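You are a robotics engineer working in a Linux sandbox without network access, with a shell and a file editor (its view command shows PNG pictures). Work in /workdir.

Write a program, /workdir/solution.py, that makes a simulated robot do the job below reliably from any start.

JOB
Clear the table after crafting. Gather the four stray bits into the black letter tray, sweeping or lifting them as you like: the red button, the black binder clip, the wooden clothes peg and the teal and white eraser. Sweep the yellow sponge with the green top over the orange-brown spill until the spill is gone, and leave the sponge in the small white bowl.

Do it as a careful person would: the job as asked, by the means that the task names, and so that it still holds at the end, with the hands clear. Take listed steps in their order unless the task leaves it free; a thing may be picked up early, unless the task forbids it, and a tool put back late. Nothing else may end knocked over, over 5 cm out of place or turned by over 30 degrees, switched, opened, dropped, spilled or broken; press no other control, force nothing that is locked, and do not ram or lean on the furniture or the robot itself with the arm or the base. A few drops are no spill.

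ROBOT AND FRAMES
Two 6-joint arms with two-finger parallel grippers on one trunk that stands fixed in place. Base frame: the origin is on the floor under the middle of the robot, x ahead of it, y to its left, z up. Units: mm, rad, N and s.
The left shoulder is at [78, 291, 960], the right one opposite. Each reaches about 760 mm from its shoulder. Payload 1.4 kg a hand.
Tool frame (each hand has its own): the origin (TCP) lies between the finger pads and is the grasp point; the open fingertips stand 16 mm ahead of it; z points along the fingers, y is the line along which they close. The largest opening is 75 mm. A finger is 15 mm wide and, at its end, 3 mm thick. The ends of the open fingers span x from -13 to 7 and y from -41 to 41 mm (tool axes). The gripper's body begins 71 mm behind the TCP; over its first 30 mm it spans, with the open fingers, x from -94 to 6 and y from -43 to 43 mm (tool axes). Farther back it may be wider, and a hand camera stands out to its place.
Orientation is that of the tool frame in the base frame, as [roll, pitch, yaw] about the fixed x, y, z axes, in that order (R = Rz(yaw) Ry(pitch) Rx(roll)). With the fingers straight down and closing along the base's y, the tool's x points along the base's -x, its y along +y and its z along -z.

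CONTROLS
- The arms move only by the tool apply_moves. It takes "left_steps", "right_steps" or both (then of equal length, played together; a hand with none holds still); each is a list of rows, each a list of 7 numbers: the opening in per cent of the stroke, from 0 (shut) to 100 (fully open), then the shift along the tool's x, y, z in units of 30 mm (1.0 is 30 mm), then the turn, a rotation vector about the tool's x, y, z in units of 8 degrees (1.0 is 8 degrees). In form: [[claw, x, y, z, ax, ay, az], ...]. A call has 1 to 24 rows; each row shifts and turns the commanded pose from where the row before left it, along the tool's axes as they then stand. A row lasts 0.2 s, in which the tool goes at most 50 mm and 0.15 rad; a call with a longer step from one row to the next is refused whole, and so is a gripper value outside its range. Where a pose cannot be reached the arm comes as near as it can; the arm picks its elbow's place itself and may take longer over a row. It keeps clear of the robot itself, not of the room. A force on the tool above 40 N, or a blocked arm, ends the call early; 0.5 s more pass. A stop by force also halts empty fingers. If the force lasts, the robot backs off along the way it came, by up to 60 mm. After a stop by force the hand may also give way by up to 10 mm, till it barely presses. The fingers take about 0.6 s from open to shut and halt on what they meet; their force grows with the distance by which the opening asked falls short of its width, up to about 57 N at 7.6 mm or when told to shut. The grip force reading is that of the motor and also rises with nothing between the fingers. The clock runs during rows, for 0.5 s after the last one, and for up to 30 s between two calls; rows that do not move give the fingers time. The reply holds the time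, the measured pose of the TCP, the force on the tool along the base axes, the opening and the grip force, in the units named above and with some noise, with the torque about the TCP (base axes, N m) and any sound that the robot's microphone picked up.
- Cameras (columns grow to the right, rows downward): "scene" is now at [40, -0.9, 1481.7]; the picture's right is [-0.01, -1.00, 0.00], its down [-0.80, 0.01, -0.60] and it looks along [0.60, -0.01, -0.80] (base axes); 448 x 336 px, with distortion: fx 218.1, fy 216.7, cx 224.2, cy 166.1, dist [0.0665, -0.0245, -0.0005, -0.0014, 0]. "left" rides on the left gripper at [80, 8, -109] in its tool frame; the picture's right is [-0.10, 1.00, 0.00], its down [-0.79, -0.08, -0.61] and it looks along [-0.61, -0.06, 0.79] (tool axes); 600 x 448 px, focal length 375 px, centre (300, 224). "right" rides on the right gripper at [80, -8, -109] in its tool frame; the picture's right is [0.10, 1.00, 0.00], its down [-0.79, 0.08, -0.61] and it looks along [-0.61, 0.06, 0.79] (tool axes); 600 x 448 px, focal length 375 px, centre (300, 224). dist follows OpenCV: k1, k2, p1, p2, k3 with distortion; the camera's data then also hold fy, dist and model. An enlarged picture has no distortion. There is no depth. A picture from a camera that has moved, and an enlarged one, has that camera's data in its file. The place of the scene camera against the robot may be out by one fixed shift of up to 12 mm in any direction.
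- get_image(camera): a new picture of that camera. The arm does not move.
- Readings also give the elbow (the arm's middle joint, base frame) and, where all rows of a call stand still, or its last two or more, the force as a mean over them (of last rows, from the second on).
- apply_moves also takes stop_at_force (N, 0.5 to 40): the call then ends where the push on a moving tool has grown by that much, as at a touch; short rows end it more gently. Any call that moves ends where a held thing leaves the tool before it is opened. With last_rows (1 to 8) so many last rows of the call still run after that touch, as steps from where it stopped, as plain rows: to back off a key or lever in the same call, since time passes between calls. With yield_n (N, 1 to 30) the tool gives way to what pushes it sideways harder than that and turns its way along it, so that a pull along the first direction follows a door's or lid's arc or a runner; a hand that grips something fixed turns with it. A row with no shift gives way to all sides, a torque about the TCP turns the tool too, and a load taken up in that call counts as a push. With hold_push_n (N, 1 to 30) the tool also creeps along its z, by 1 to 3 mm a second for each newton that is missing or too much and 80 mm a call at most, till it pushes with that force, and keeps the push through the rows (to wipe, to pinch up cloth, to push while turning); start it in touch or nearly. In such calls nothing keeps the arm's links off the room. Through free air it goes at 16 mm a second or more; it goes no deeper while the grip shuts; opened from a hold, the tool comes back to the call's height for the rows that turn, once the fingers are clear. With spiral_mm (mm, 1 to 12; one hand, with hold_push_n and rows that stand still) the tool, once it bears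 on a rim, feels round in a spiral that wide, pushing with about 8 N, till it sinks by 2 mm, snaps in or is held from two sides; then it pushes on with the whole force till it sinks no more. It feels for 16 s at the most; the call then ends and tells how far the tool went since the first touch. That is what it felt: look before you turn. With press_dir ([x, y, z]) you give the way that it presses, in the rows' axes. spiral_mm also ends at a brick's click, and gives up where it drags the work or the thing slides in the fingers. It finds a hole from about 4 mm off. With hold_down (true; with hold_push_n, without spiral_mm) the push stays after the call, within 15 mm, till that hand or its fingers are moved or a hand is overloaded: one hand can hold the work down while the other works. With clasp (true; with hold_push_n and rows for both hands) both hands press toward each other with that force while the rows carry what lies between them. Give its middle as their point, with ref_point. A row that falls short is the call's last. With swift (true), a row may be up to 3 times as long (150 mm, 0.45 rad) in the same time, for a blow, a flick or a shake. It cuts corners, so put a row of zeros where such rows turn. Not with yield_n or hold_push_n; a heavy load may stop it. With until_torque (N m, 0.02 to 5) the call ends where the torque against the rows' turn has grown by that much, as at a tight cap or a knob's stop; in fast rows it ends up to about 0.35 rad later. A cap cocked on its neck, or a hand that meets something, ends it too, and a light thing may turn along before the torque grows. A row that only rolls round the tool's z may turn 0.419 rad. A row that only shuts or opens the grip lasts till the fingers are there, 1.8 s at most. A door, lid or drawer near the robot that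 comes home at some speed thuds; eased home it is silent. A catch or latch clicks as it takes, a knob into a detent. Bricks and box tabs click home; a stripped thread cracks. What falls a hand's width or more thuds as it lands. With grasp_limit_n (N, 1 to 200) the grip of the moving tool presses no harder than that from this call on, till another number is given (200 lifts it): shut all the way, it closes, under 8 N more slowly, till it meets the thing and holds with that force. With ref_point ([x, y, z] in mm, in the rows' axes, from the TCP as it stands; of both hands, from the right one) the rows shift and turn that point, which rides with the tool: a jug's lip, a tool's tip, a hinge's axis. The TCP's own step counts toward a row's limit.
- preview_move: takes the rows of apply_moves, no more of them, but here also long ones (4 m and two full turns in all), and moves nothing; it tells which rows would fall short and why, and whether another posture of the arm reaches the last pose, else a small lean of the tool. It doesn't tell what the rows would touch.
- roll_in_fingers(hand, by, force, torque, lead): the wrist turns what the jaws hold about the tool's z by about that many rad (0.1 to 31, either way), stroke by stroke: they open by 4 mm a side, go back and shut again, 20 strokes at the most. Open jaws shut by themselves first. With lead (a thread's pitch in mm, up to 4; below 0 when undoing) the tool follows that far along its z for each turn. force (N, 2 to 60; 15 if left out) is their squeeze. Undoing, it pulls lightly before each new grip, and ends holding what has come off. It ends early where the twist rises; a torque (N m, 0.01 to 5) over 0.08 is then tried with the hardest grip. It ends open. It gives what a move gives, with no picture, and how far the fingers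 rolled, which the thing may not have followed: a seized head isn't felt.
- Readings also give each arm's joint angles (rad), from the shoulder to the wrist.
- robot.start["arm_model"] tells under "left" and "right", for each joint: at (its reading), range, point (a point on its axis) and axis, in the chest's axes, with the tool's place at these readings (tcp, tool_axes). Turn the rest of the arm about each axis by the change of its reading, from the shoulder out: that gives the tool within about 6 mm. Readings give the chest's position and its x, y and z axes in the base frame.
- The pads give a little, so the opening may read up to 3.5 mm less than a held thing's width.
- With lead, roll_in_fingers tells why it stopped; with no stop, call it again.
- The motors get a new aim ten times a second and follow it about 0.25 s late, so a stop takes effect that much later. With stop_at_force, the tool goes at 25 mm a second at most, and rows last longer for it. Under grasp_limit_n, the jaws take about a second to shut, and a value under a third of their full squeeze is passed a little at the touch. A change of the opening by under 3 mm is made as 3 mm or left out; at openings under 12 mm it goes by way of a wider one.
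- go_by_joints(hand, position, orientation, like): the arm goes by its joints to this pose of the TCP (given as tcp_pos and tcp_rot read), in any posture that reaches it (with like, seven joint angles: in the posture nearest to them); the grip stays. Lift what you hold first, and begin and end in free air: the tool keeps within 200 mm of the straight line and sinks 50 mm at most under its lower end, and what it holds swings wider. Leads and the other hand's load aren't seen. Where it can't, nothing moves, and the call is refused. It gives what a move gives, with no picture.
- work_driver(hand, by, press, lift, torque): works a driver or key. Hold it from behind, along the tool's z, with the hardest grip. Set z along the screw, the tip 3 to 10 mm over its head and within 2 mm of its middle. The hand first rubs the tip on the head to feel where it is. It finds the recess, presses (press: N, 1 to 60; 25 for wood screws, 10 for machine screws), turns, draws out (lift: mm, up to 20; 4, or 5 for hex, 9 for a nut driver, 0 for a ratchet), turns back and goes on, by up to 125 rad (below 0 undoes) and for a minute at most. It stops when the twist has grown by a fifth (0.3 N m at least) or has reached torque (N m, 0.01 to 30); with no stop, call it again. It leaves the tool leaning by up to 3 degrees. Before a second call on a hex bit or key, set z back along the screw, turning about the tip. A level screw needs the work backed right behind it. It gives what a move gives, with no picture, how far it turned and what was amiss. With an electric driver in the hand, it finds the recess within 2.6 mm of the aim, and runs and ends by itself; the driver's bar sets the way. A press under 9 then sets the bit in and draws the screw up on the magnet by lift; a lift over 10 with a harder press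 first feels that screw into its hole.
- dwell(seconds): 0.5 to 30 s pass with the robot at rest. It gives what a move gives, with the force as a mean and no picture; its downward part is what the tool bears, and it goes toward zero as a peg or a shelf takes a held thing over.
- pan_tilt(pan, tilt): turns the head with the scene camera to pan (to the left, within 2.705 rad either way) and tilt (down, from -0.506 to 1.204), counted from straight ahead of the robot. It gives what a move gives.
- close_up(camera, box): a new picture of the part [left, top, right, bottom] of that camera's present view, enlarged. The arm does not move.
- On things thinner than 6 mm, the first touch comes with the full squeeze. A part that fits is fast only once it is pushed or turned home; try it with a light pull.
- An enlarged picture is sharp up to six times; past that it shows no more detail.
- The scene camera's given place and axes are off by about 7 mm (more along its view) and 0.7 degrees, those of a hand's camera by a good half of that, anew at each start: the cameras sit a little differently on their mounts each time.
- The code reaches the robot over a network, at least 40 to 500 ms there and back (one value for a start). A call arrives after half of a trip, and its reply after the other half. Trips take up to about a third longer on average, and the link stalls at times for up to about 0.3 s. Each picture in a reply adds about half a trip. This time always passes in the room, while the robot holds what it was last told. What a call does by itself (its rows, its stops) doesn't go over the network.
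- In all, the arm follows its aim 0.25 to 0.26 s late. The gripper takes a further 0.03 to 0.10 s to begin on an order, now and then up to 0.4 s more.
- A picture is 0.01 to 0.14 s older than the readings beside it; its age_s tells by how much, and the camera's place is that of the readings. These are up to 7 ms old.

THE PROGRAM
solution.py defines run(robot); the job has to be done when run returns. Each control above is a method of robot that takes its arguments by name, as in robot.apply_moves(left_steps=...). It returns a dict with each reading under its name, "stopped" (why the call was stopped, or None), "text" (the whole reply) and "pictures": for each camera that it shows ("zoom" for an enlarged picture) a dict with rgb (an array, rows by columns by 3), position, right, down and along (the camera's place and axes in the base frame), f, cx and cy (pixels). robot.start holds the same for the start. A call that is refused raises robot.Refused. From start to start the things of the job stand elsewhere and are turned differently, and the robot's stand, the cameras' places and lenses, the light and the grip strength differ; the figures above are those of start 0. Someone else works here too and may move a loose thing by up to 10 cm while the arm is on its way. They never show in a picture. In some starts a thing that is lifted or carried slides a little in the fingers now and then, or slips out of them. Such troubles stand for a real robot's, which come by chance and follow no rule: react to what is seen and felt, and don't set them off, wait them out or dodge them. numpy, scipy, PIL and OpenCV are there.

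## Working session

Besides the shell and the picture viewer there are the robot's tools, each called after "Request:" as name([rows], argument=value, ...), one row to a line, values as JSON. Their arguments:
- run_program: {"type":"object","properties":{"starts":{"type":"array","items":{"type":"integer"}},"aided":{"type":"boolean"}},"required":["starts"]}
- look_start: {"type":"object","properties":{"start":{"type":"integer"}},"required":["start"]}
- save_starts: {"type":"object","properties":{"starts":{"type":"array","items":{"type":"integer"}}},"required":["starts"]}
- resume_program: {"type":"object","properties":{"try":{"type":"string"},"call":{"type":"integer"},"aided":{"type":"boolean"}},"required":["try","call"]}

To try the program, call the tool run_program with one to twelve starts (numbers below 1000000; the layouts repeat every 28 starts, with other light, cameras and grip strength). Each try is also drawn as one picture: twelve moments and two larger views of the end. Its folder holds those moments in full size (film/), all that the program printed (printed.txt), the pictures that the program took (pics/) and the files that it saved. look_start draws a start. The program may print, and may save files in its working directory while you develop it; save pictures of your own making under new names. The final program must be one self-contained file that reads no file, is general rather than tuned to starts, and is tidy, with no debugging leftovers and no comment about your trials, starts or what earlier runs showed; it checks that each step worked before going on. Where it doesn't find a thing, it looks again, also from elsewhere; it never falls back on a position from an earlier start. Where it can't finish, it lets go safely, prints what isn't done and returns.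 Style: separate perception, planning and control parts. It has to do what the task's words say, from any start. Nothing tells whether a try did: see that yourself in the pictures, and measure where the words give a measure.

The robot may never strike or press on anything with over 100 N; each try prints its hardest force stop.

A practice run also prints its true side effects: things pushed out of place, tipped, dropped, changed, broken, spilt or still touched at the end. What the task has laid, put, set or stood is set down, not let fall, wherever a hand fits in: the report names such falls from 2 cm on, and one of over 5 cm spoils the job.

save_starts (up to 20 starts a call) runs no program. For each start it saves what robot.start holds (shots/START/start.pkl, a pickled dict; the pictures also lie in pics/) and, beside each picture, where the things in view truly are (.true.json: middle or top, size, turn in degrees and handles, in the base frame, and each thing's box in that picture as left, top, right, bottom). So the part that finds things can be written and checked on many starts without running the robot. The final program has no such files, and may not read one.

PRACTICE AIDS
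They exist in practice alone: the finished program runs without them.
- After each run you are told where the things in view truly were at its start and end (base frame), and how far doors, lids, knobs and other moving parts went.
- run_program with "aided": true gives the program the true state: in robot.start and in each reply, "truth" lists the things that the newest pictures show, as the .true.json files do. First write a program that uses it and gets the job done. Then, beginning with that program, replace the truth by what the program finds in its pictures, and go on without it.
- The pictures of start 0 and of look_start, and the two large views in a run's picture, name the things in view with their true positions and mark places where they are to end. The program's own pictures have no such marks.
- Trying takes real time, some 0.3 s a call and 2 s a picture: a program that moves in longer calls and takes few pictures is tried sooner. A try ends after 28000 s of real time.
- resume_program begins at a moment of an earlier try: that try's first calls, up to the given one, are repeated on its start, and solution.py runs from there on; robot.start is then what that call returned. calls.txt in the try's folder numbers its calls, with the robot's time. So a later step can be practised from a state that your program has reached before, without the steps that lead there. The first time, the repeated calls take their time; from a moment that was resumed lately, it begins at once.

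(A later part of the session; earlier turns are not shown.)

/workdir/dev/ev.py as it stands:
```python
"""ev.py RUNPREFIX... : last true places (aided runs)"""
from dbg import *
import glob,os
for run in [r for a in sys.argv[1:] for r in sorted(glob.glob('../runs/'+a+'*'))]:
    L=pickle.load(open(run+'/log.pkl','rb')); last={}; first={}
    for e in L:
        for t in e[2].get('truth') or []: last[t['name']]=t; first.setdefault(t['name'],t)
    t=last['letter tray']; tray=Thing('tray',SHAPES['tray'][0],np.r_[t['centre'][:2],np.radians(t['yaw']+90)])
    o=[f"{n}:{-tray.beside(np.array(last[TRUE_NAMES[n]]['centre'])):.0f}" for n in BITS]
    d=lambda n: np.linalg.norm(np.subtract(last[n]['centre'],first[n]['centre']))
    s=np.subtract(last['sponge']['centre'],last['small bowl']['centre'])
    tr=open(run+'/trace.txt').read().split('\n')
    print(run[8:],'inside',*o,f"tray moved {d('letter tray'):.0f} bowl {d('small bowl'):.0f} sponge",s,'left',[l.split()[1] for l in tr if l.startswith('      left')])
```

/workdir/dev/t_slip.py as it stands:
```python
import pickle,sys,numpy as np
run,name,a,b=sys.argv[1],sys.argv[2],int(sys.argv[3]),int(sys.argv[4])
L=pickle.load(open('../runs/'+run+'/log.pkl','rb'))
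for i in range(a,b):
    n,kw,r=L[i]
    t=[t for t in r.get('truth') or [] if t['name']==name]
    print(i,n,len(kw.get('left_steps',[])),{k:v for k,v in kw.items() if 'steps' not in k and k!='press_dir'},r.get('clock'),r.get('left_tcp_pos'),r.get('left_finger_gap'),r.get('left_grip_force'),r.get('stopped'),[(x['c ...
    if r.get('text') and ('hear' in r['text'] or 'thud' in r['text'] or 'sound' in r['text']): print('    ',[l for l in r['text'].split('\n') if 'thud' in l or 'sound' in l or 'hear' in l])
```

Request:
run_program(starts=[310,311,312,313,314,315,316,317,318,319,320,321], aided=true)

```text
start 310: the program ran to its end; ended at 574 s after 343 calls; force stops 0; side effects: none; picture: runs/049_start310/film.png
truly, at the start (base frame, mm): button middle [446.0, 178.0, 762.0], turned -61.0 degrees; letter tray middle [491.0, 25.0, 792.0], turned 95.0 degrees; binder clip middle [475.0, 221.0, 772.0], turned 15.0 degrees; clothes peg middle [543.0, 272.0, 765.0], turned 108.0 degrees; eraser middle [397.0, 385.0, 766.0], turned -9.0 degrees; sponge middle [417.0, -404.0, 776.0]; small bowl middle [565.0, -339.0, 783.0], turned 63.0 degrees; binder clip jaw middle [478.0, 233.0, 772.0], turned to -0.0 degrees (shut 0.0, open 40.0); clothes peg jaw middle [534.0, 274.0, 765.0], turned to -0.0 degrees (shut 0.0, open 22.0)
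truly, at the end (base frame, mm): letter tray middle [493.0, 26.0, 792.0], turned 95.0 degrees; binder clip middle [461.0, 79.0, 778.0], turned -60.0 degrees; clothes peg middle [506.0, 52.0, 769.0], turned -148.0 degrees; eraser middle [406.0, 55.0, 770.0], turned -82.0 degrees; sponge middle [569.0, -346.0, 809.0]; small bowl middle [565.0, -339.0, 783.0], turned 63.0 degrees
truly, parts that move: binder clip jaw turns from 0 (shut) to 40 (open) degrees: -0 at the start, -0 to 5.1 on the way, -0 at the end; clothes peg jaw turns from 0 (shut) to 22 (open) degrees: -0 at the start, -0 to -0 on the way, -0 at the end; glue gun switch slides from 0 (shut) to 8 (open) mm: 0 at the start, 0 to 0 on the way, 0 at the end; loaded glue stick slides from 0 (shut) to 50 (open) mm: 0 at the start, 0 to 0 on the way, 0 at the end; glue gun trigger slides from 0 (shut) to 12 (open) mm: -0 at the start, -0 to -0 on the way, -0 at the end
[95] Setback: it has slipped from the fingers.

start 311: the program ran to its end; ended at 647 s after 366 calls; force stops 0; side effects: none; picture: runs/049_start311/film.png
truly, at the start (base frame, mm): button middle [488.0, 140.0, 762.0], turned 65.0 degrees; letter tray middle [490.0, 0.0, 792.0], turned -90.0 degrees; binder clip middle [356.0, 204.0, 772.0], turned -46.0 degrees; clothes peg middle [583.0, 138.0, 765.0], turned -160.0 degrees; eraser middle [447.0, 297.0, 766.0], turned 166.0 degrees; sponge middle [454.0, -443.0, 776.0]; small bowl middle [574.0, -391.0, 783.0], turned -165.0 degrees; binder clip jaw middle [368.0, 207.0, 772.0], turned to -0.0 degrees (shut 0.0, open 40.0)
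truly, at the end (base frame, mm): button middle [486.0, 33.0, 766.0], turned -128.0 degrees; letter tray middle [492.0, -25.0, 792.0], turned -88.0 degrees; clothes peg middle [509.0, -39.0, 776.0], turned -175.0 degrees; eraser middle [407.0, -73.0, 770.0], turned -132.0 degrees; sponge middle [581.0, -396.0, 809.0]; small bowl middle [574.0, -391.0, 783.0], turned -165.0 degrees
truly, parts that move: binder clip jaw turns from 0 (shut) to 40 (open) degrees: -0 at the start, -0 to 14.6 on the way, -0 at the end; clothes peg jaw turns from 0 (shut) to 22 (open) degrees: -0 at the start, -0 to -0 on the way, -0 at the end; glue gun switch slides from 0 (shut) to 8 (open) mm: 0 at the start, 0 to 0 on the way, 0 at the end; loaded glue stick slides from 0 (shut) to 50 (open) mm: 0 at the start, 0 to 0 on the way, 0 at the end; glue gun trigger slides from 0 (shut) to 12 (open) mm: -0 at the start, -0 to -0 on the way, -0 at the end
[191] Setback: it has slipped from the fingers.

start 312: the program ran to its end; ended at 513 s after 321 calls; force stops 0; side effects: none; picture: runs/049_start312/film.png
truly, at the start (base frame, mm): button middle [498.0, 246.0, 762.0], turned 41.0 degrees; letter tray middle [520.0, 30.0, 792.0], turned -92.0 degrees; clothes peg middle [646.0, 210.0, 765.0], turned -32.0 degrees; eraser middle [547.0, 307.0, 766.0], turned -97.0 degrees; sponge middle [440.0, -371.0, 776.0]; small bowl middle [597.0, -365.0, 783.0], turned -173.0 degrees; binder clip jaw middle [541.0, 240.0, 772.0], turned to -0.0 degrees (shut 0.0, open 40.0)
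truly, at the end (base frame, mm): letter tray middle [519.0, 30.0, 792.0], turned -92.0 degrees; clothes peg middle [545.0, -1.0, 769.0], turned -33.0 degrees; eraser middle [526.0, 86.0, 770.0], turned -142.0 degrees; sponge middle [603.0, -370.0, 809.0]; small bowl middle [597.0, -365.0, 783.0], turned -173.0 degrees
truly, parts that move: binder clip jaw turns from 0 (shut) to 40 (open) degrees: -0 at the start, -0 to 10.2 on the way, -0 at the end; clothes peg jaw turns from 0 (shut) to 22 (open) degrees: -0 at the start, -0 to -0 on the way, -0 at the end; glue gun switch slides from 0 (shut) to 8 (open) mm: 0 at the start, 0 to 0 on the way, 0 at the end; loaded glue stick slides from 0 (shut) to 50 (open) mm: 0 at the start, 0 to 0 on the way, 0 at the end; glue gun trigger slides from 0 (shut) to 12 (open) mm: -0 at the start, -0 to -0 on the way, -0 at the end

start 313: the program ran to its end; ended at 684 s after 329 calls; force stops 0; side effects: none; picture: runs/049_start313/film.png
truly, at the start (base frame, mm): button middle [424.0, 151.0, 762.0], turned -175.0 degrees; letter tray middle [518.0, -18.0, 792.0], turned -76.0 degrees; binder clip middle [535.0, 156.0, 772.0], turned 112.0 degrees; clothes peg middle [463.0, 202.0, 765.0], turned 159.0 degrees; eraser middle [483.0, 332.0, 766.0], turned -7.0 degrees; sponge middle [401.0, -465.0, 776.0]; small bowl middle [584.0, -386.0, 783.0], turned -172.0 degrees; clothes peg jaw middle [455.0, 196.0, 765.0], turned to -0.0 degrees (shut 0.0, open 22.0); binder clip jaw middle [523.0, 158.0, 772.0], turned to -0.0 degrees (shut 0.0, open 40.0)
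truly, at the end (base frame, mm): button middle [431.0, 18.0, 766.0], turned 65.0 degrees; letter tray middle [516.0, -19.0, 792.0], turned -76.0 degrees; binder clip middle [511.0, -43.0, 776.0], turned 155.0 degrees; clothes peg middle [481.0, -12.0, 769.0], turned 25.0 degrees; eraser middle [433.0, -64.0, 770.0], turned 68.0 degrees; sponge middle [593.0, -389.0, 809.0]; small bowl middle [584.0, -386.0, 783.0], turned -172.0 degrees
truly, parts that move: clothes peg jaw turns from 0 (shut) to 22 (open) degrees: -0 at the start, -0 to -0 on the way, -0 at the end; binder clip jaw turns from 0 (shut) to 40 (open) degrees: -0 at the start, -0 to 17.8 on the way, -0 at the end; glue gun switch slides from 0 (shut) to 8 (open) mm: 0 at the start, 0 to 0 on the way, 0 at the end; loaded glue stick slides from 0 (shut) to 50 (open) mm: 0 at the start, 0 to 0 on the way, 0 at the end; glue gun trigger slides from 0 (shut) to 12 (open) mm: -0 at the start, -0 to -0 on the way, -0 at the end
[108] Setback: the clip is not where it was seen.

start 314: the program ran to its end; ended at 598 s after 316 calls; force stops 0; side effects: none; picture: runs/049_start314/film.png
truly, at the start (base frame, mm): button middle [376.0, 139.0, 762.0], turned 127.0 degrees; letter tray middle [501.0, -12.0, 792.0], turned -85.0 degrees; binder clip middle [386.0, 289.0, 772.0], turned 95.0 degrees; clothes peg middle [581.0, 146.0, 765.0], turned 163.0 degrees; eraser middle [471.0, 275.0, 766.0], turned 164.0 degrees; sponge middle [415.0, -376.0, 776.0]; small bowl middle [567.0, -432.0, 783.0], turned -46.0 degrees; binder clip jaw middle [375.0, 294.0, 772.0], turned to -0.0 degrees (shut 0.0, open 40.0)
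truly, at the end (base frame, mm): button middle [450.0, 50.0, 766.0], turned 7.0 degrees; letter tray middle [501.0, -12.0, 792.0], turned -84.0 degrees; binder clip middle [429.0, -57.0, 776.0], turned -114.0 degrees; clothes peg middle [551.0, -31.0, 769.0], turned 158.0 degrees; eraser middle [415.0, 1.0, 770.0], turned -167.0 degrees; sponge middle [576.0, -426.0, 809.0]; small bowl middle [567.0, -432.0, 783.0], turned -46.0 degrees
truly, parts that move: binder clip jaw turns from 0 (shut) to 40 (open) degrees: -0 at the start, -0 to 12.2 on the way, -0 at the end; clothes peg jaw turns from 0 (shut) to 22 (open) degrees: -0 at the start, -0 to -0 on the way, -0 at the end; glue gun switch slides from 0 (shut) to 8 (open) mm: 0 at the start, 0 to 0 on the way, 0 at the end; loaded glue stick slides from 0 (shut) to 50 (open) mm: 0 at the start, 0 to 0 on the way, 0 at the end; glue gun trigger slides from 0 (shut) to 12 (open) mm: -0 at the start, -0 to -0 on the way, -0 at the end

start 315: the program ran to its end; ended at 504 s after 302 calls; force stops 0; side effects: none; picture: runs/049_start315/film.png
truly, at the start (base frame, mm): button middle [451.0, 211.0, 762.0], turned 39.0 degrees; letter tray middle [520.0, 71.0, 792.0], turned 89.0 degrees; binder clip middle [570.0, 256.0, 772.0], turned 10.0 degrees; clothes peg middle [513.0, 353.0, 765.0], turned -106.0 degrees; eraser middle [433.0, 257.0, 766.0], turned 131.0 degrees; sponge middle [451.0, -369.0, 776.0]; small bowl middle [608.0, -346.0, 783.0], turned 151.0 degrees; binder clip jaw middle [574.0, 267.0, 772.0], turned to -0.0 degrees (shut 0.0, open 40.0); clothes peg jaw middle [520.0, 346.0, 765.0], turned to -0.0 degrees (shut 0.0, open 22.0)
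truly, at the end (base frame, mm): button middle [453.0, 10.0, 766.0], turned 69.0 degrees; letter tray middle [520.0, 71.0, 792.0], turned 89.0 degrees; clothes peg middle [448.0, 114.0, 769.0], turned -76.0 degrees; eraser middle [554.0, 114.0, 770.0], turned -169.0 degrees; sponge middle [617.0, -353.0, 809.0]; small bowl middle [608.0, -346.0, 783.0], turned 151.0 degrees
truly, parts that move: binder clip jaw turns from 0 (shut) to 40 (open) degrees: -0 at the start, -0 to 18.4 on the way, -0 at the end; clothes peg jaw turns from 0 (shut) to 22 (open) degrees: -0 at the start, -0 to -0 on the way, -0 at the end; glue gun switch slides from 0 (shut) to 8 (open) mm: 0 at the start, 0 to 0 on the way, 0 at the end; loaded glue stick slides from 0 (shut) to 50 (open) mm: 0 at the start, 0 to 0 on the way, 0 at the end; glue gun trigger slides from 0 (shut) to 12 (open) mm: -0 at the start, -0 to -0 on the way, -0 at the end

start 316: the program ran to its end; ended at 571 s after 309 calls; force stops 0; side effects: none; picture: runs/049_start316/film.png
truly, at the start (base frame, mm): button middle [440.0, 264.0, 762.0], turned -119.0 degrees; letter tray middle [440.0, 0.0, 792.0], turned -90.0 degrees; binder clip middle [305.0, 222.0, 772.0], turned -45.0 degrees; clothes peg middle [470.0, 207.0, 765.0], turned 2.0 degrees; eraser middle [396.0, 339.0, 766.0], turned 21.0 degrees; sponge middle [398.0, -421.0, 776.0]; small bowl middle [537.0, -287.0, 783.0], turned 85.0 degrees; binder clip jaw middle [317.0, 225.0, 772.0], turned to -0.0 degrees (shut 0.0, open 40.0); clothes peg jaw middle [474.0, 215.0, 765.0], turned to -0.0 degrees (shut 0.0, open 22.0)
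truly, at the end (base frame, mm): button middle [423.0, -42.0, 766.0], turned -147.0 degrees; letter tray middle [440.0, 0.0, 792.0], turned -90.0 degrees; clothes peg middle [349.0, -32.0, 769.0], turned 31.0 degrees; eraser middle [347.0, 39.0, 770.0], turned 6.0 degrees; sponge middle [543.0, -291.0, 809.0]; small bowl middle [537.0, -287.0, 783.0], turned 85.0 degrees
truly, parts that move: binder clip jaw turns from 0 (shut) to 40 (open) degrees: -0 at the start, -0 to 9.6 on the way, -0 at the end; clothes peg jaw turns from 0 (shut) to 22 (open) degrees: -0 at the start, -0 to -0 on the way, -0 at the end; glue gun switch slides from 0 (shut) to 8 (open) mm: 0 at the start, 0 to 0 on the way, 0 at the end; glue gun trigger slides from 0 (shut) to 12 (open) mm: -0 at the start, -0 to -0 on the way, -0 at the end; loaded glue stick slides from 0 (shut) to 50 (open) mm: 0 at the start, 0 to 0 on the way, 0 at the end

start 317: the program ran to its end; ended at 597 s after 322 calls; force stops 0; side effects: none; picture: runs/049_start317/film.png
truly, at the start (base frame, mm): button middle [390.0, 301.0, 762.0], turned -4.0 degrees; letter tray middle [503.0, 60.0, 792.0], turned 96.0 degrees; binder clip middle [372.0, 236.0, 772.0], turned 12.0 degrees; clothes peg middle [525.0, 248.0, 765.0], turned -140.0 degrees; eraser middle [479.0, 339.0, 766.0], turned -144.0 degrees; sponge middle [419.0, -393.0, 776.0]; small bowl middle [574.0, -304.0, 783.0], turned 67.0 degrees; binder clip jaw middle [376.0, 247.0, 772.0], turned to -0.0 degrees (shut 0.0, open 40.0)
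truly, at the end (base frame, mm): button middle [479.0, 119.0, 766.0], turned -124.0 degrees; letter tray middle [503.0, 60.0, 792.0], turned 96.0 degrees; clothes peg middle [449.0, 35.0, 769.0], turned -109.0 degrees; eraser middle [405.0, 94.0, 770.0], turned 156.0 degrees; sponge middle [581.0, -308.0, 809.0]; small bowl middle [574.0, -304.0, 783.0], turned 67.0 degrees
truly, parts that move: binder clip jaw turns from 0 (shut) to 40 (open) degrees: -0 at the start, -0 to 15.8 on the way, -0 at the end; clothes peg jaw turns from 0 (shut) to 22 (open) degrees: -0 at the start, -0 to -0 on the way, -0 at the end; glue gun switch slides from 0 (shut) to 8 (open) mm: 0 at the start, 0 to 0 on the way, 0 at the end; loaded glue stick slides from 0 (shut) to 50 (open) mm: 0 at the start, 0 to 0 on the way, 0 at the end; glue gun trigger slides from 0 (shut) to 12 (open) mm: -0 at the start, -0 to -0 on the way, -0 at the end

start 318: the program ran to its end; ended at 509 s after 302 calls; force stops 0; side effects: none; picture: runs/049_start318/film.png
truly, at the start (base frame, mm): button middle [450.0, 135.0, 762.0], turned 179.0 degrees; letter tray middle [490.0, 0.0, 792.0], turned -90.0 degrees; binder clip middle [445.0, 227.0, 772.0], turned 150.0 degrees; clothes peg middle [509.0, 193.0, 765.0], turned 141.0 degrees; eraser middle [461.0, 320.0, 766.0], turned 56.0 degrees; sponge middle [545.0, -261.0, 776.0]; small bowl middle [561.0, -405.0, 783.0], turned -126.0 degrees; binder clip jaw middle [434.0, 221.0, 772.0], turned to -0.0 degrees (shut 0.0, open 40.0); clothes peg jaw middle [500.0, 190.0, 765.0], turned to -0.0 degrees (shut 0.0, open 22.0)
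truly, at the end (base frame, mm): button middle [451.0, -38.0, 766.0], turned 164.0 degrees; letter tray middle [490.0, 0.0, 792.0], turned -90.0 degrees; clothes peg middle [500.0, -18.0, 769.0], turned 140.0 degrees; eraser middle [394.0, -16.0, 770.0], turned -2.0 degrees; sponge middle [570.0, -404.0, 809.0]; small bowl middle [561.0, -405.0, 783.0], turned -126.0 degrees
truly, parts that move: binder clip jaw turns from 0 (shut) to 40 (open) degrees: -0 at the start, -0 to 12.4 on the way, -0 at the end; clothes peg jaw turns from 0 (shut) to 22 (open) degrees: -0 at the start, -0 to -0 on the way, -0 at the end; glue gun switch slides from 0 (shut) to 8 (open) mm: 0 at the start, 0 to 0 on the way, 0 at the end; loaded glue stick slides from 0 (shut) to 50 (open) mm: 0 at the start, 0 to 0 on the way, 0 at the end; glue gun trigger slides from 0 (shut) to 12 (open) mm: -0 at the start, -0 to -0 on the way, -0 at the end

start 319: the program ran to its end; ended at 661 s after 334 calls; force stops 0; side effects: none; picture: runs/049_start319/film.png
truly, at the start (base frame, mm): button middle [360.0, 247.0, 762.0], turned -158.0 degrees; letter tray middle [452.0, -17.0, 792.0], turned 92.0 degrees; binder clip middle [475.0, 235.0, 772.0], turned 163.0 degrees; clothes peg middle [549.0, 179.0, 765.0], turned -122.0 degrees; eraser middle [385.0, 187.0, 766.0], turned 60.0 degrees; sponge middle [400.0, -421.0, 776.0]; small bowl middle [543.0, -440.0, 783.0], turned 96.0 degrees; binder clip jaw middle [467.0, 227.0, 772.0], turned to -0.0 degrees (shut 0.0, open 40.0); clothes peg jaw middle [554.0, 171.0, 765.0], turned to -0.0 degrees (shut 0.0, open 22.0)
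truly, at the end (base frame, mm): button middle [437.0, 44.0, 766.0], turned 142.0 degrees; letter tray middle [451.0, -17.0, 792.0], turned 92.0 degrees; clothes peg middle [438.0, -61.0, 769.0], turned -121.0 degrees; eraser middle [358.0, -62.0, 770.0], turned 3.0 degrees; sponge middle [550.0, -446.0, 809.0]; small bowl middle [543.0, -440.0, 783.0], turned 96.0 degrees
truly, parts that move: binder clip jaw turns from 0 (shut) to 40 (open) degrees: -0 at the start, -0 to 15.2 on the way, -0 at the end; clothes peg jaw turns from 0 (shut) to 22 (open) degrees: -0 at the start, -0 to -0 on the way, -0 at the end; glue gun switch slides from 0 (shut) to 8 (open) mm: 0 at the start, 0 to 0 on the way, 0 at the end; loaded glue stick slides from 0 (shut) to 50 (open) mm: 0 at the start, 0 to 0 on the way, 0 at the end; glue gun trigger slides from 0 (shut) to 12 (open) mm: -0 at the start, -0 to -0 on the way, -0 at the end
[175] Setback: it has slipped from the fingers.

start 320: the program ran to its end; ended at 555 s after 308 calls; force stops 0; side effects: none; picture: runs/049_start320/film.png
truly, at the start (base frame, mm): button middle [384.0, 258.0, 762.0], turned -129.0 degrees; letter tray middle [490.0, 50.0, 792.0], turned -90.0 degrees; binder clip middle [495.0, 290.0, 772.0], turned 30.0 degrees; clothes peg middle [503.0, 232.0, 765.0], turned 150.0 degrees; eraser middle [481.0, 349.0, 766.0], turned 89.0 degrees; sponge middle [479.0, -386.0, 776.0]; small bowl middle [560.0, -270.0, 783.0], turned -90.0 degrees; binder clip jaw middle [495.0, 302.0, 772.0], turned to -0.0 degrees (shut 0.0, open 40.0); clothes peg jaw middle [495.0, 227.0, 765.0], turned to -0.0 degrees (shut 0.0, open 22.0)
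truly, at the end (base frame, mm): button middle [483.0, 3.0, 766.0], turned -114.0 degrees; letter tray middle [489.0, 48.0, 792.0], turned -90.0 degrees; clothes peg middle [524.0, 30.0, 769.0], turned 151.0 degrees; eraser middle [423.0, 27.0, 770.0], turned 178.0 degrees; sponge middle [564.0, -264.0, 809.0]; small bowl middle [560.0, -270.0, 783.0], turned -90.0 degrees
truly, parts that move: binder clip jaw turns from 0 (shut) to 40 (open) degrees: -0 at the start, -0 to 7.4 on the way, -0 at the end; clothes peg jaw turns from 0 (shut) to 22 (open) degrees: -0 at the start, -0 to -0 on the way, -0 at the end; glue gun switch slides from 0 (shut) to 8 (open) mm: 0 at the start, 0 to 0 on the way, 0 at the end; loaded glue stick slides from 0 (shut) to 50 (open) mm: 0 at the start, 0 to 0 on the way, 0 at the end; glue gun trigger slides from 0 (shut) to 12 (open) mm: -0 at the start, -0 to -0 on the way, -0 at the end

start 321: the program ran to its end; ended at 602 s after 311 calls; force stops 0; side effects: none; picture: runs/049_start321/film.png
truly, at the start (base frame, mm): button middle [536.0, 201.0, 762.0], turned 133.0 degrees; letter tray middle [542.0, 3.0, 792.0], turned 102.0 degrees; binder clip middle [476.0, 233.0, 772.0], turned -140.0 degrees; clothes peg middle [606.0, 333.0, 765.0], turned -15.0 degrees; eraser middle [460.0, 304.0, 766.0], turned -131.0 degrees; sponge middle [532.0, -455.0, 776.0]; small bowl middle [649.0, -230.0, 783.0], turned -94.0 degrees; binder clip jaw middle [478.0, 221.0, 772.0], turned to -0.0 degrees (shut 0.0, open 40.0)
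truly, at the end (base frame, mm): button middle [518.0, 62.0, 766.0], turned 133.0 degrees; letter tray middle [542.0, 3.0, 792.0], turned 103.0 degrees; binder clip middle [477.0, 31.0, 776.0], turned -148.0 degrees; clothes peg middle [548.0, -2.0, 769.0], turned -14.0 degrees; eraser middle [482.0, -32.0, 770.0], turned 139.0 degrees; sponge middle [654.0, -225.0, 809.0]; small bowl middle [649.0, -230.0, 783.0], turned -94.0 degrees
truly, parts that move: binder clip jaw turns from 0 (shut) to 40 (open) degrees: -0 at the start, -0 to 14.9 on the way, -0 at the end; clothes peg jaw turns from 0 (shut) to 22 (open) degrees: -0 at the start, -0 to -0 on the way, -0 at the end; glue gun switch slides from 0 (shut) to 8 (open) mm: 0 at the start, 0 to 0 on the way, 0 at the end; glue gun trigger slides from 0 (shut) to 12 (open) mm: -0 at the start, -0 to -0 on the way, -0 at the end; loaded glue stick slides from 0 (shut) to 50 (open) mm: 0 at the start, 0 to 0 on the way, 0 at the end
```

```bash
cd /workdir/dev; python3 ev.py 049; python3 t_slip.py 049_start311 "clothes peg" 180 200; python3 t_slip.py 049_start310 "binder clip" 86 100;  python3 t_slip.py 049_start319 "eraser" 168 178
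```

```text
049_start310 inside button:68 clip:54 peg:85 eraser:66 tray moved 2 bowl 0 sponge [ 4. -7. 26.] left ['0']
049_start311 inside button:52 clip:100 peg:95 eraser:63 tray moved 25 bowl 0 sponge [ 7. -5. 26.] left ['0']
049_start312 inside button:64 clip:96 peg:80 eraser:54 tray moved 1 bowl 0 sponge [ 6. -5. 26.] left ['0']
049_start313 inside button:54 clip:88 peg:95 eraser:59 tray moved 2 bowl 0 sponge [ 9. -3. 26.] left ['0']
049_start314 inside button:43 clip:73 peg:86 eraser:66 tray moved 0 bowl 0 sponge [ 9.  6. 26.] left ['0']
049_start315 inside button:48 clip:83 peg:68 eraser:66 tray moved 0 bowl 0 sponge [ 9. -7. 26.] left ['0']
049_start316 inside button:68 clip:100 peg:59 eraser:57 tray moved 0 bowl 0 sponge [ 6. -4. 26.] left ['0']
049_start317 inside button:49 clip:106 peg:91 eraser:56 tray moved 0 bowl 0 sponge [ 7. -4. 26.] left ['0']
049_start318 inside button:72 clip:65 peg:92 eraser:54 tray moved 0 bowl 0 sponge [ 9.  1. 26.] left ['0']
049_start319 inside button:49 clip:59 peg:66 eraser:55 tray moved 1 bowl 0 sponge [ 7. -6. 26.] left ['0']
049_start320 inside button:65 clip:79 peg:92 eraser:84 tray moved 2 bowl 0 sponge [ 4.  6. 26.] left ['0']
049_start321 inside button:47 clip:68 peg:104 eraser:84 tray moved 0 bowl 0 sponge [ 5.  5. 26.] left ['0']
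180 apply_moves 8 {} 327.6 [585.3, 136.6, 803.6] 26.4 0.0 None [([583.0, 138.0, 765.0], -160.0, 0)]
181 apply_moves 8 {} 329.9 [587.4, 136.5, 807.7] 26.4 0.2 None [([583.0, 138.0, 765.0], -160.0, 0)]
182 get_image 0 {'camera': 'left'} None None None None None [([583.0, 138.0, 765.0], -160.0, 0)]
183 apply_moves 8 {} 333.3 [584.3, 133.9, 804.5] 26.4 0.1 None [([583.0, 138.0, 765.0], -160.0, 0)]
184 get_image 0 {'camera': 'left'} None None None None None [([583.0, 138.0, 765.0], -160.0, 0)]
185 apply_moves 5 {'hold_push_n': 2.0} 335.4 [584.9, 133.6, 792.8] 26.4 0.0 None [([583.0, 138.0, 765.0], -160.0, 0)]
186 apply_moves 4 {'hold_push_n': 2.0} 336.9 [585.9, 133.2, 782.6] 26.4 0.1 None [([583.0, 138.0, 765.0], -160.0, 0)]
187 apply_moves 4 {'hold_push_n': 2.0} 338.4 [586.0, 133.3, 782.6] 26.4 0.0 None [([583.0, 138.0, 765.0], -160.0, 0)]
188 apply_moves 1 {'grasp_limit_n': 15.0} 340.2 [587.1, 133.6, 781.7] 14.4 12.7 None [([583.0, 137.0, 765.0], -160.0, 2)]
189 apply_moves 2 {} 341.3 [587.1, 133.6, 781.7] 14.4 12.7 None [([583.0, 137.0, 765.0], -160.0, 2)]
190 apply_moves 7 {} 343.5 [578.5, 136.0, 847.2] 12.0 0.1 None [([621.0, 133.0, 772.0], -157.0, 90)]
191 apply_moves 2 {} 344.8 [577.0, 137.1, 857.5] 0.2 0.1 stopped in row 1 (left hand): the held thing left the tool; the commanded pose is now the measured one [([621.0, 133.0, 772.0], -157.0, 90)]
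192 apply_moves 2 {} 345.9 [572.7, 138.2, 864.4] 0.2 0.0 None [([621.0, 133.0, 772.0], -157.0, 90)]
193 apply_moves 1 {} 346.8 [571.6, 138.1, 872.2] 0.2 0.0 None [([621.0, 133.0, 772.0], -157.0, 90)]
194 apply_moves 1 {} 348.1 [572.1, 138.7, 875.4] 75.0 0.1 None [([621.0, 133.0, 772.0], -157.0, 90)]
195 apply_moves 24 {} 353.6 [197.6, 572.0, 962.9] 75.0 0.0 None [([621.0, 133.0, 772.0], -157.0, 90)]
196 close_up 0 {'camera': 'scene', 'box': [26, 108, 166, 238]} None None None None None [([621.0, 133.0, 772.0], -157.0, 90)]
197 close_up 0 {'camera': 'scene', 'box': [160, 108, 300, 238]} None None None None None [([621.0, 133.0, 772.0], -157.0, 90)]
198 close_up 0 {'camera': 'scene', 'box': [294, 108, 434, 238]} None None None None None [([621.0, 133.0, 772.0], -157.0, 90)]
199 apply_moves 21 {} 362.2 [482.1, 134.9, 871.0] 75.0 0.0 None [([621.0, 133.0, 772.0], -157.0, 90)]
86 apply_moves 9 {} 153.3 [442.3, 314.6, 819.4] 48.0 0.0 None [([437.0, 295.0, 772.0], -67.0, 0)]
87 apply_moves 6 {} 155.1 [437.7, 313.1, 811.4] 48.0 0.0 None [([437.0, 295.0, 772.0], -67.0, 0)]
88 get_image 0 {'camera': 'left'} None None None None None [([437.0, 295.0, 772.0], -67.0, 0)]
89 apply_moves 9 {'hold_push_n': 2.0} 157.8 [438.5, 312.9, 789.8] 48.0 0.1 None [([437.0, 295.0, 772.0], -67.0, 0)]
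90 apply_moves 4 {'hold_push_n': 2.0} 159.1 [438.9, 312.9, 782.2] 48.0 0.1 None [([437.0, 295.0, 772.0], -67.0, 0)]
91 apply_moves 4 {'hold_push_n': 2.0} 160.5 [439.6, 313.1, 776.5] 48.0 0.0 None [([437.0, 295.0, 772.0], -67.0, 0)]
92 apply_moves 4 {'hold_push_n': 2.0} 161.9 [439.6, 312.8, 776.5] 48.0 0.0 None [([437.0, 295.0, 772.0], -67.0, 0)]
93 apply_moves 1 {'grasp_limit_n': 12.0} 164.3 [437.3, 312.6, 776.1] 24.9 7.6 None [([437.0, 294.0, 773.0], -68.0, 0)]
94 apply_moves 2 {} 165.3 [437.2, 312.6, 776.1] 24.9 7.6 None [([437.0, 294.0, 773.0], -68.0, 0)]
95 apply_moves 7 {} 168.3 [431.6, 312.5, 856.4] 0.0 0.0 stopped in row 7 (left hand): the held thing left the tool; the commanded pose is now the measured one [([428.0, 327.0, 774.0], 0.0, 90)]
96 apply_moves 2 {} 169.3 [428.6, 312.9, 864.5] 0.0 0.0 None [([428.0, 327.0, 774.0], 0.0, 90)]
97 apply_moves 1 {} 170.1 [428.5, 312.3, 872.1] 0.0 0.1 None [([428.0, 327.0, 774.0], 0.0, 90)]
98 apply_moves 1 {} 171.3 [428.7, 312.6, 872.2] 75.0 0.1 None [([428.0, 327.0, 774.0], 0.0, 90)]
99 apply_moves 19 {} 175.7 [211.3, 574.5, 970.3] 75.0 0.0 None [([428.0, 327.0, 774.0], 0.0, 90)]
168 apply_moves 6 {} 340.5 [384.0, 183.1, 796.2] 46.1 0.1 None [([385.0, 187.0, 766.0], 60.0, 0)]
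169 get_image 0 {'camera': 'left'} None None None None None [([385.0, 187.0, 766.0], 60.0, 0)]
170 apply_moves 6 {'hold_push_n': 2.0} 343.3 [383.4, 182.8, 783.6] 46.1 0.1 None [([385.0, 187.0, 766.0], 60.0, 0)]
171 apply_moves 4 {'hold_push_n': 2.0} 345.0 [382.7, 182.7, 775.8] 46.1 0.0 None [([385.0, 187.0, 766.0], 60.0, 0)]
172 apply_moves 4 {'hold_push_n': 2.0} 346.7 [382.8, 182.9, 775.1] 46.1 0.0 None [([385.0, 187.0, 766.0], 60.0, 0)]
173 apply_moves 1 {'grasp_limit_n': 20.0} 349.6 [383.0, 182.8, 775.1] 21.5 16.5 None [([386.0, 186.0, 766.0], 60.0, 0)]
174 apply_moves 2 {} 350.9 [383.0, 182.8, 775.1] 21.5 16.8 None [([386.0, 186.0, 766.0], 60.0, 0)]
175 apply_moves 7 {} 353.6 [408.4, 180.5, 820.9] 0.0 44.7 stopped in row 5 (left hand): the held thing left the tool; the commanded pose is now the measured one [([399.0, 185.0, 766.0], 63.0, 0)]
176 apply_moves 4 {} 355.3 [407.1, 181.3, 864.3] 0.0 44.3 None [([399.0, 185.0, 766.0], 63.0, 0)]
177 apply_moves 1 {} 356.3 [407.1, 181.2, 870.6] 0.0 44.4 None [([399.0, 185.0, 766.0], 63.0, 0)]
```

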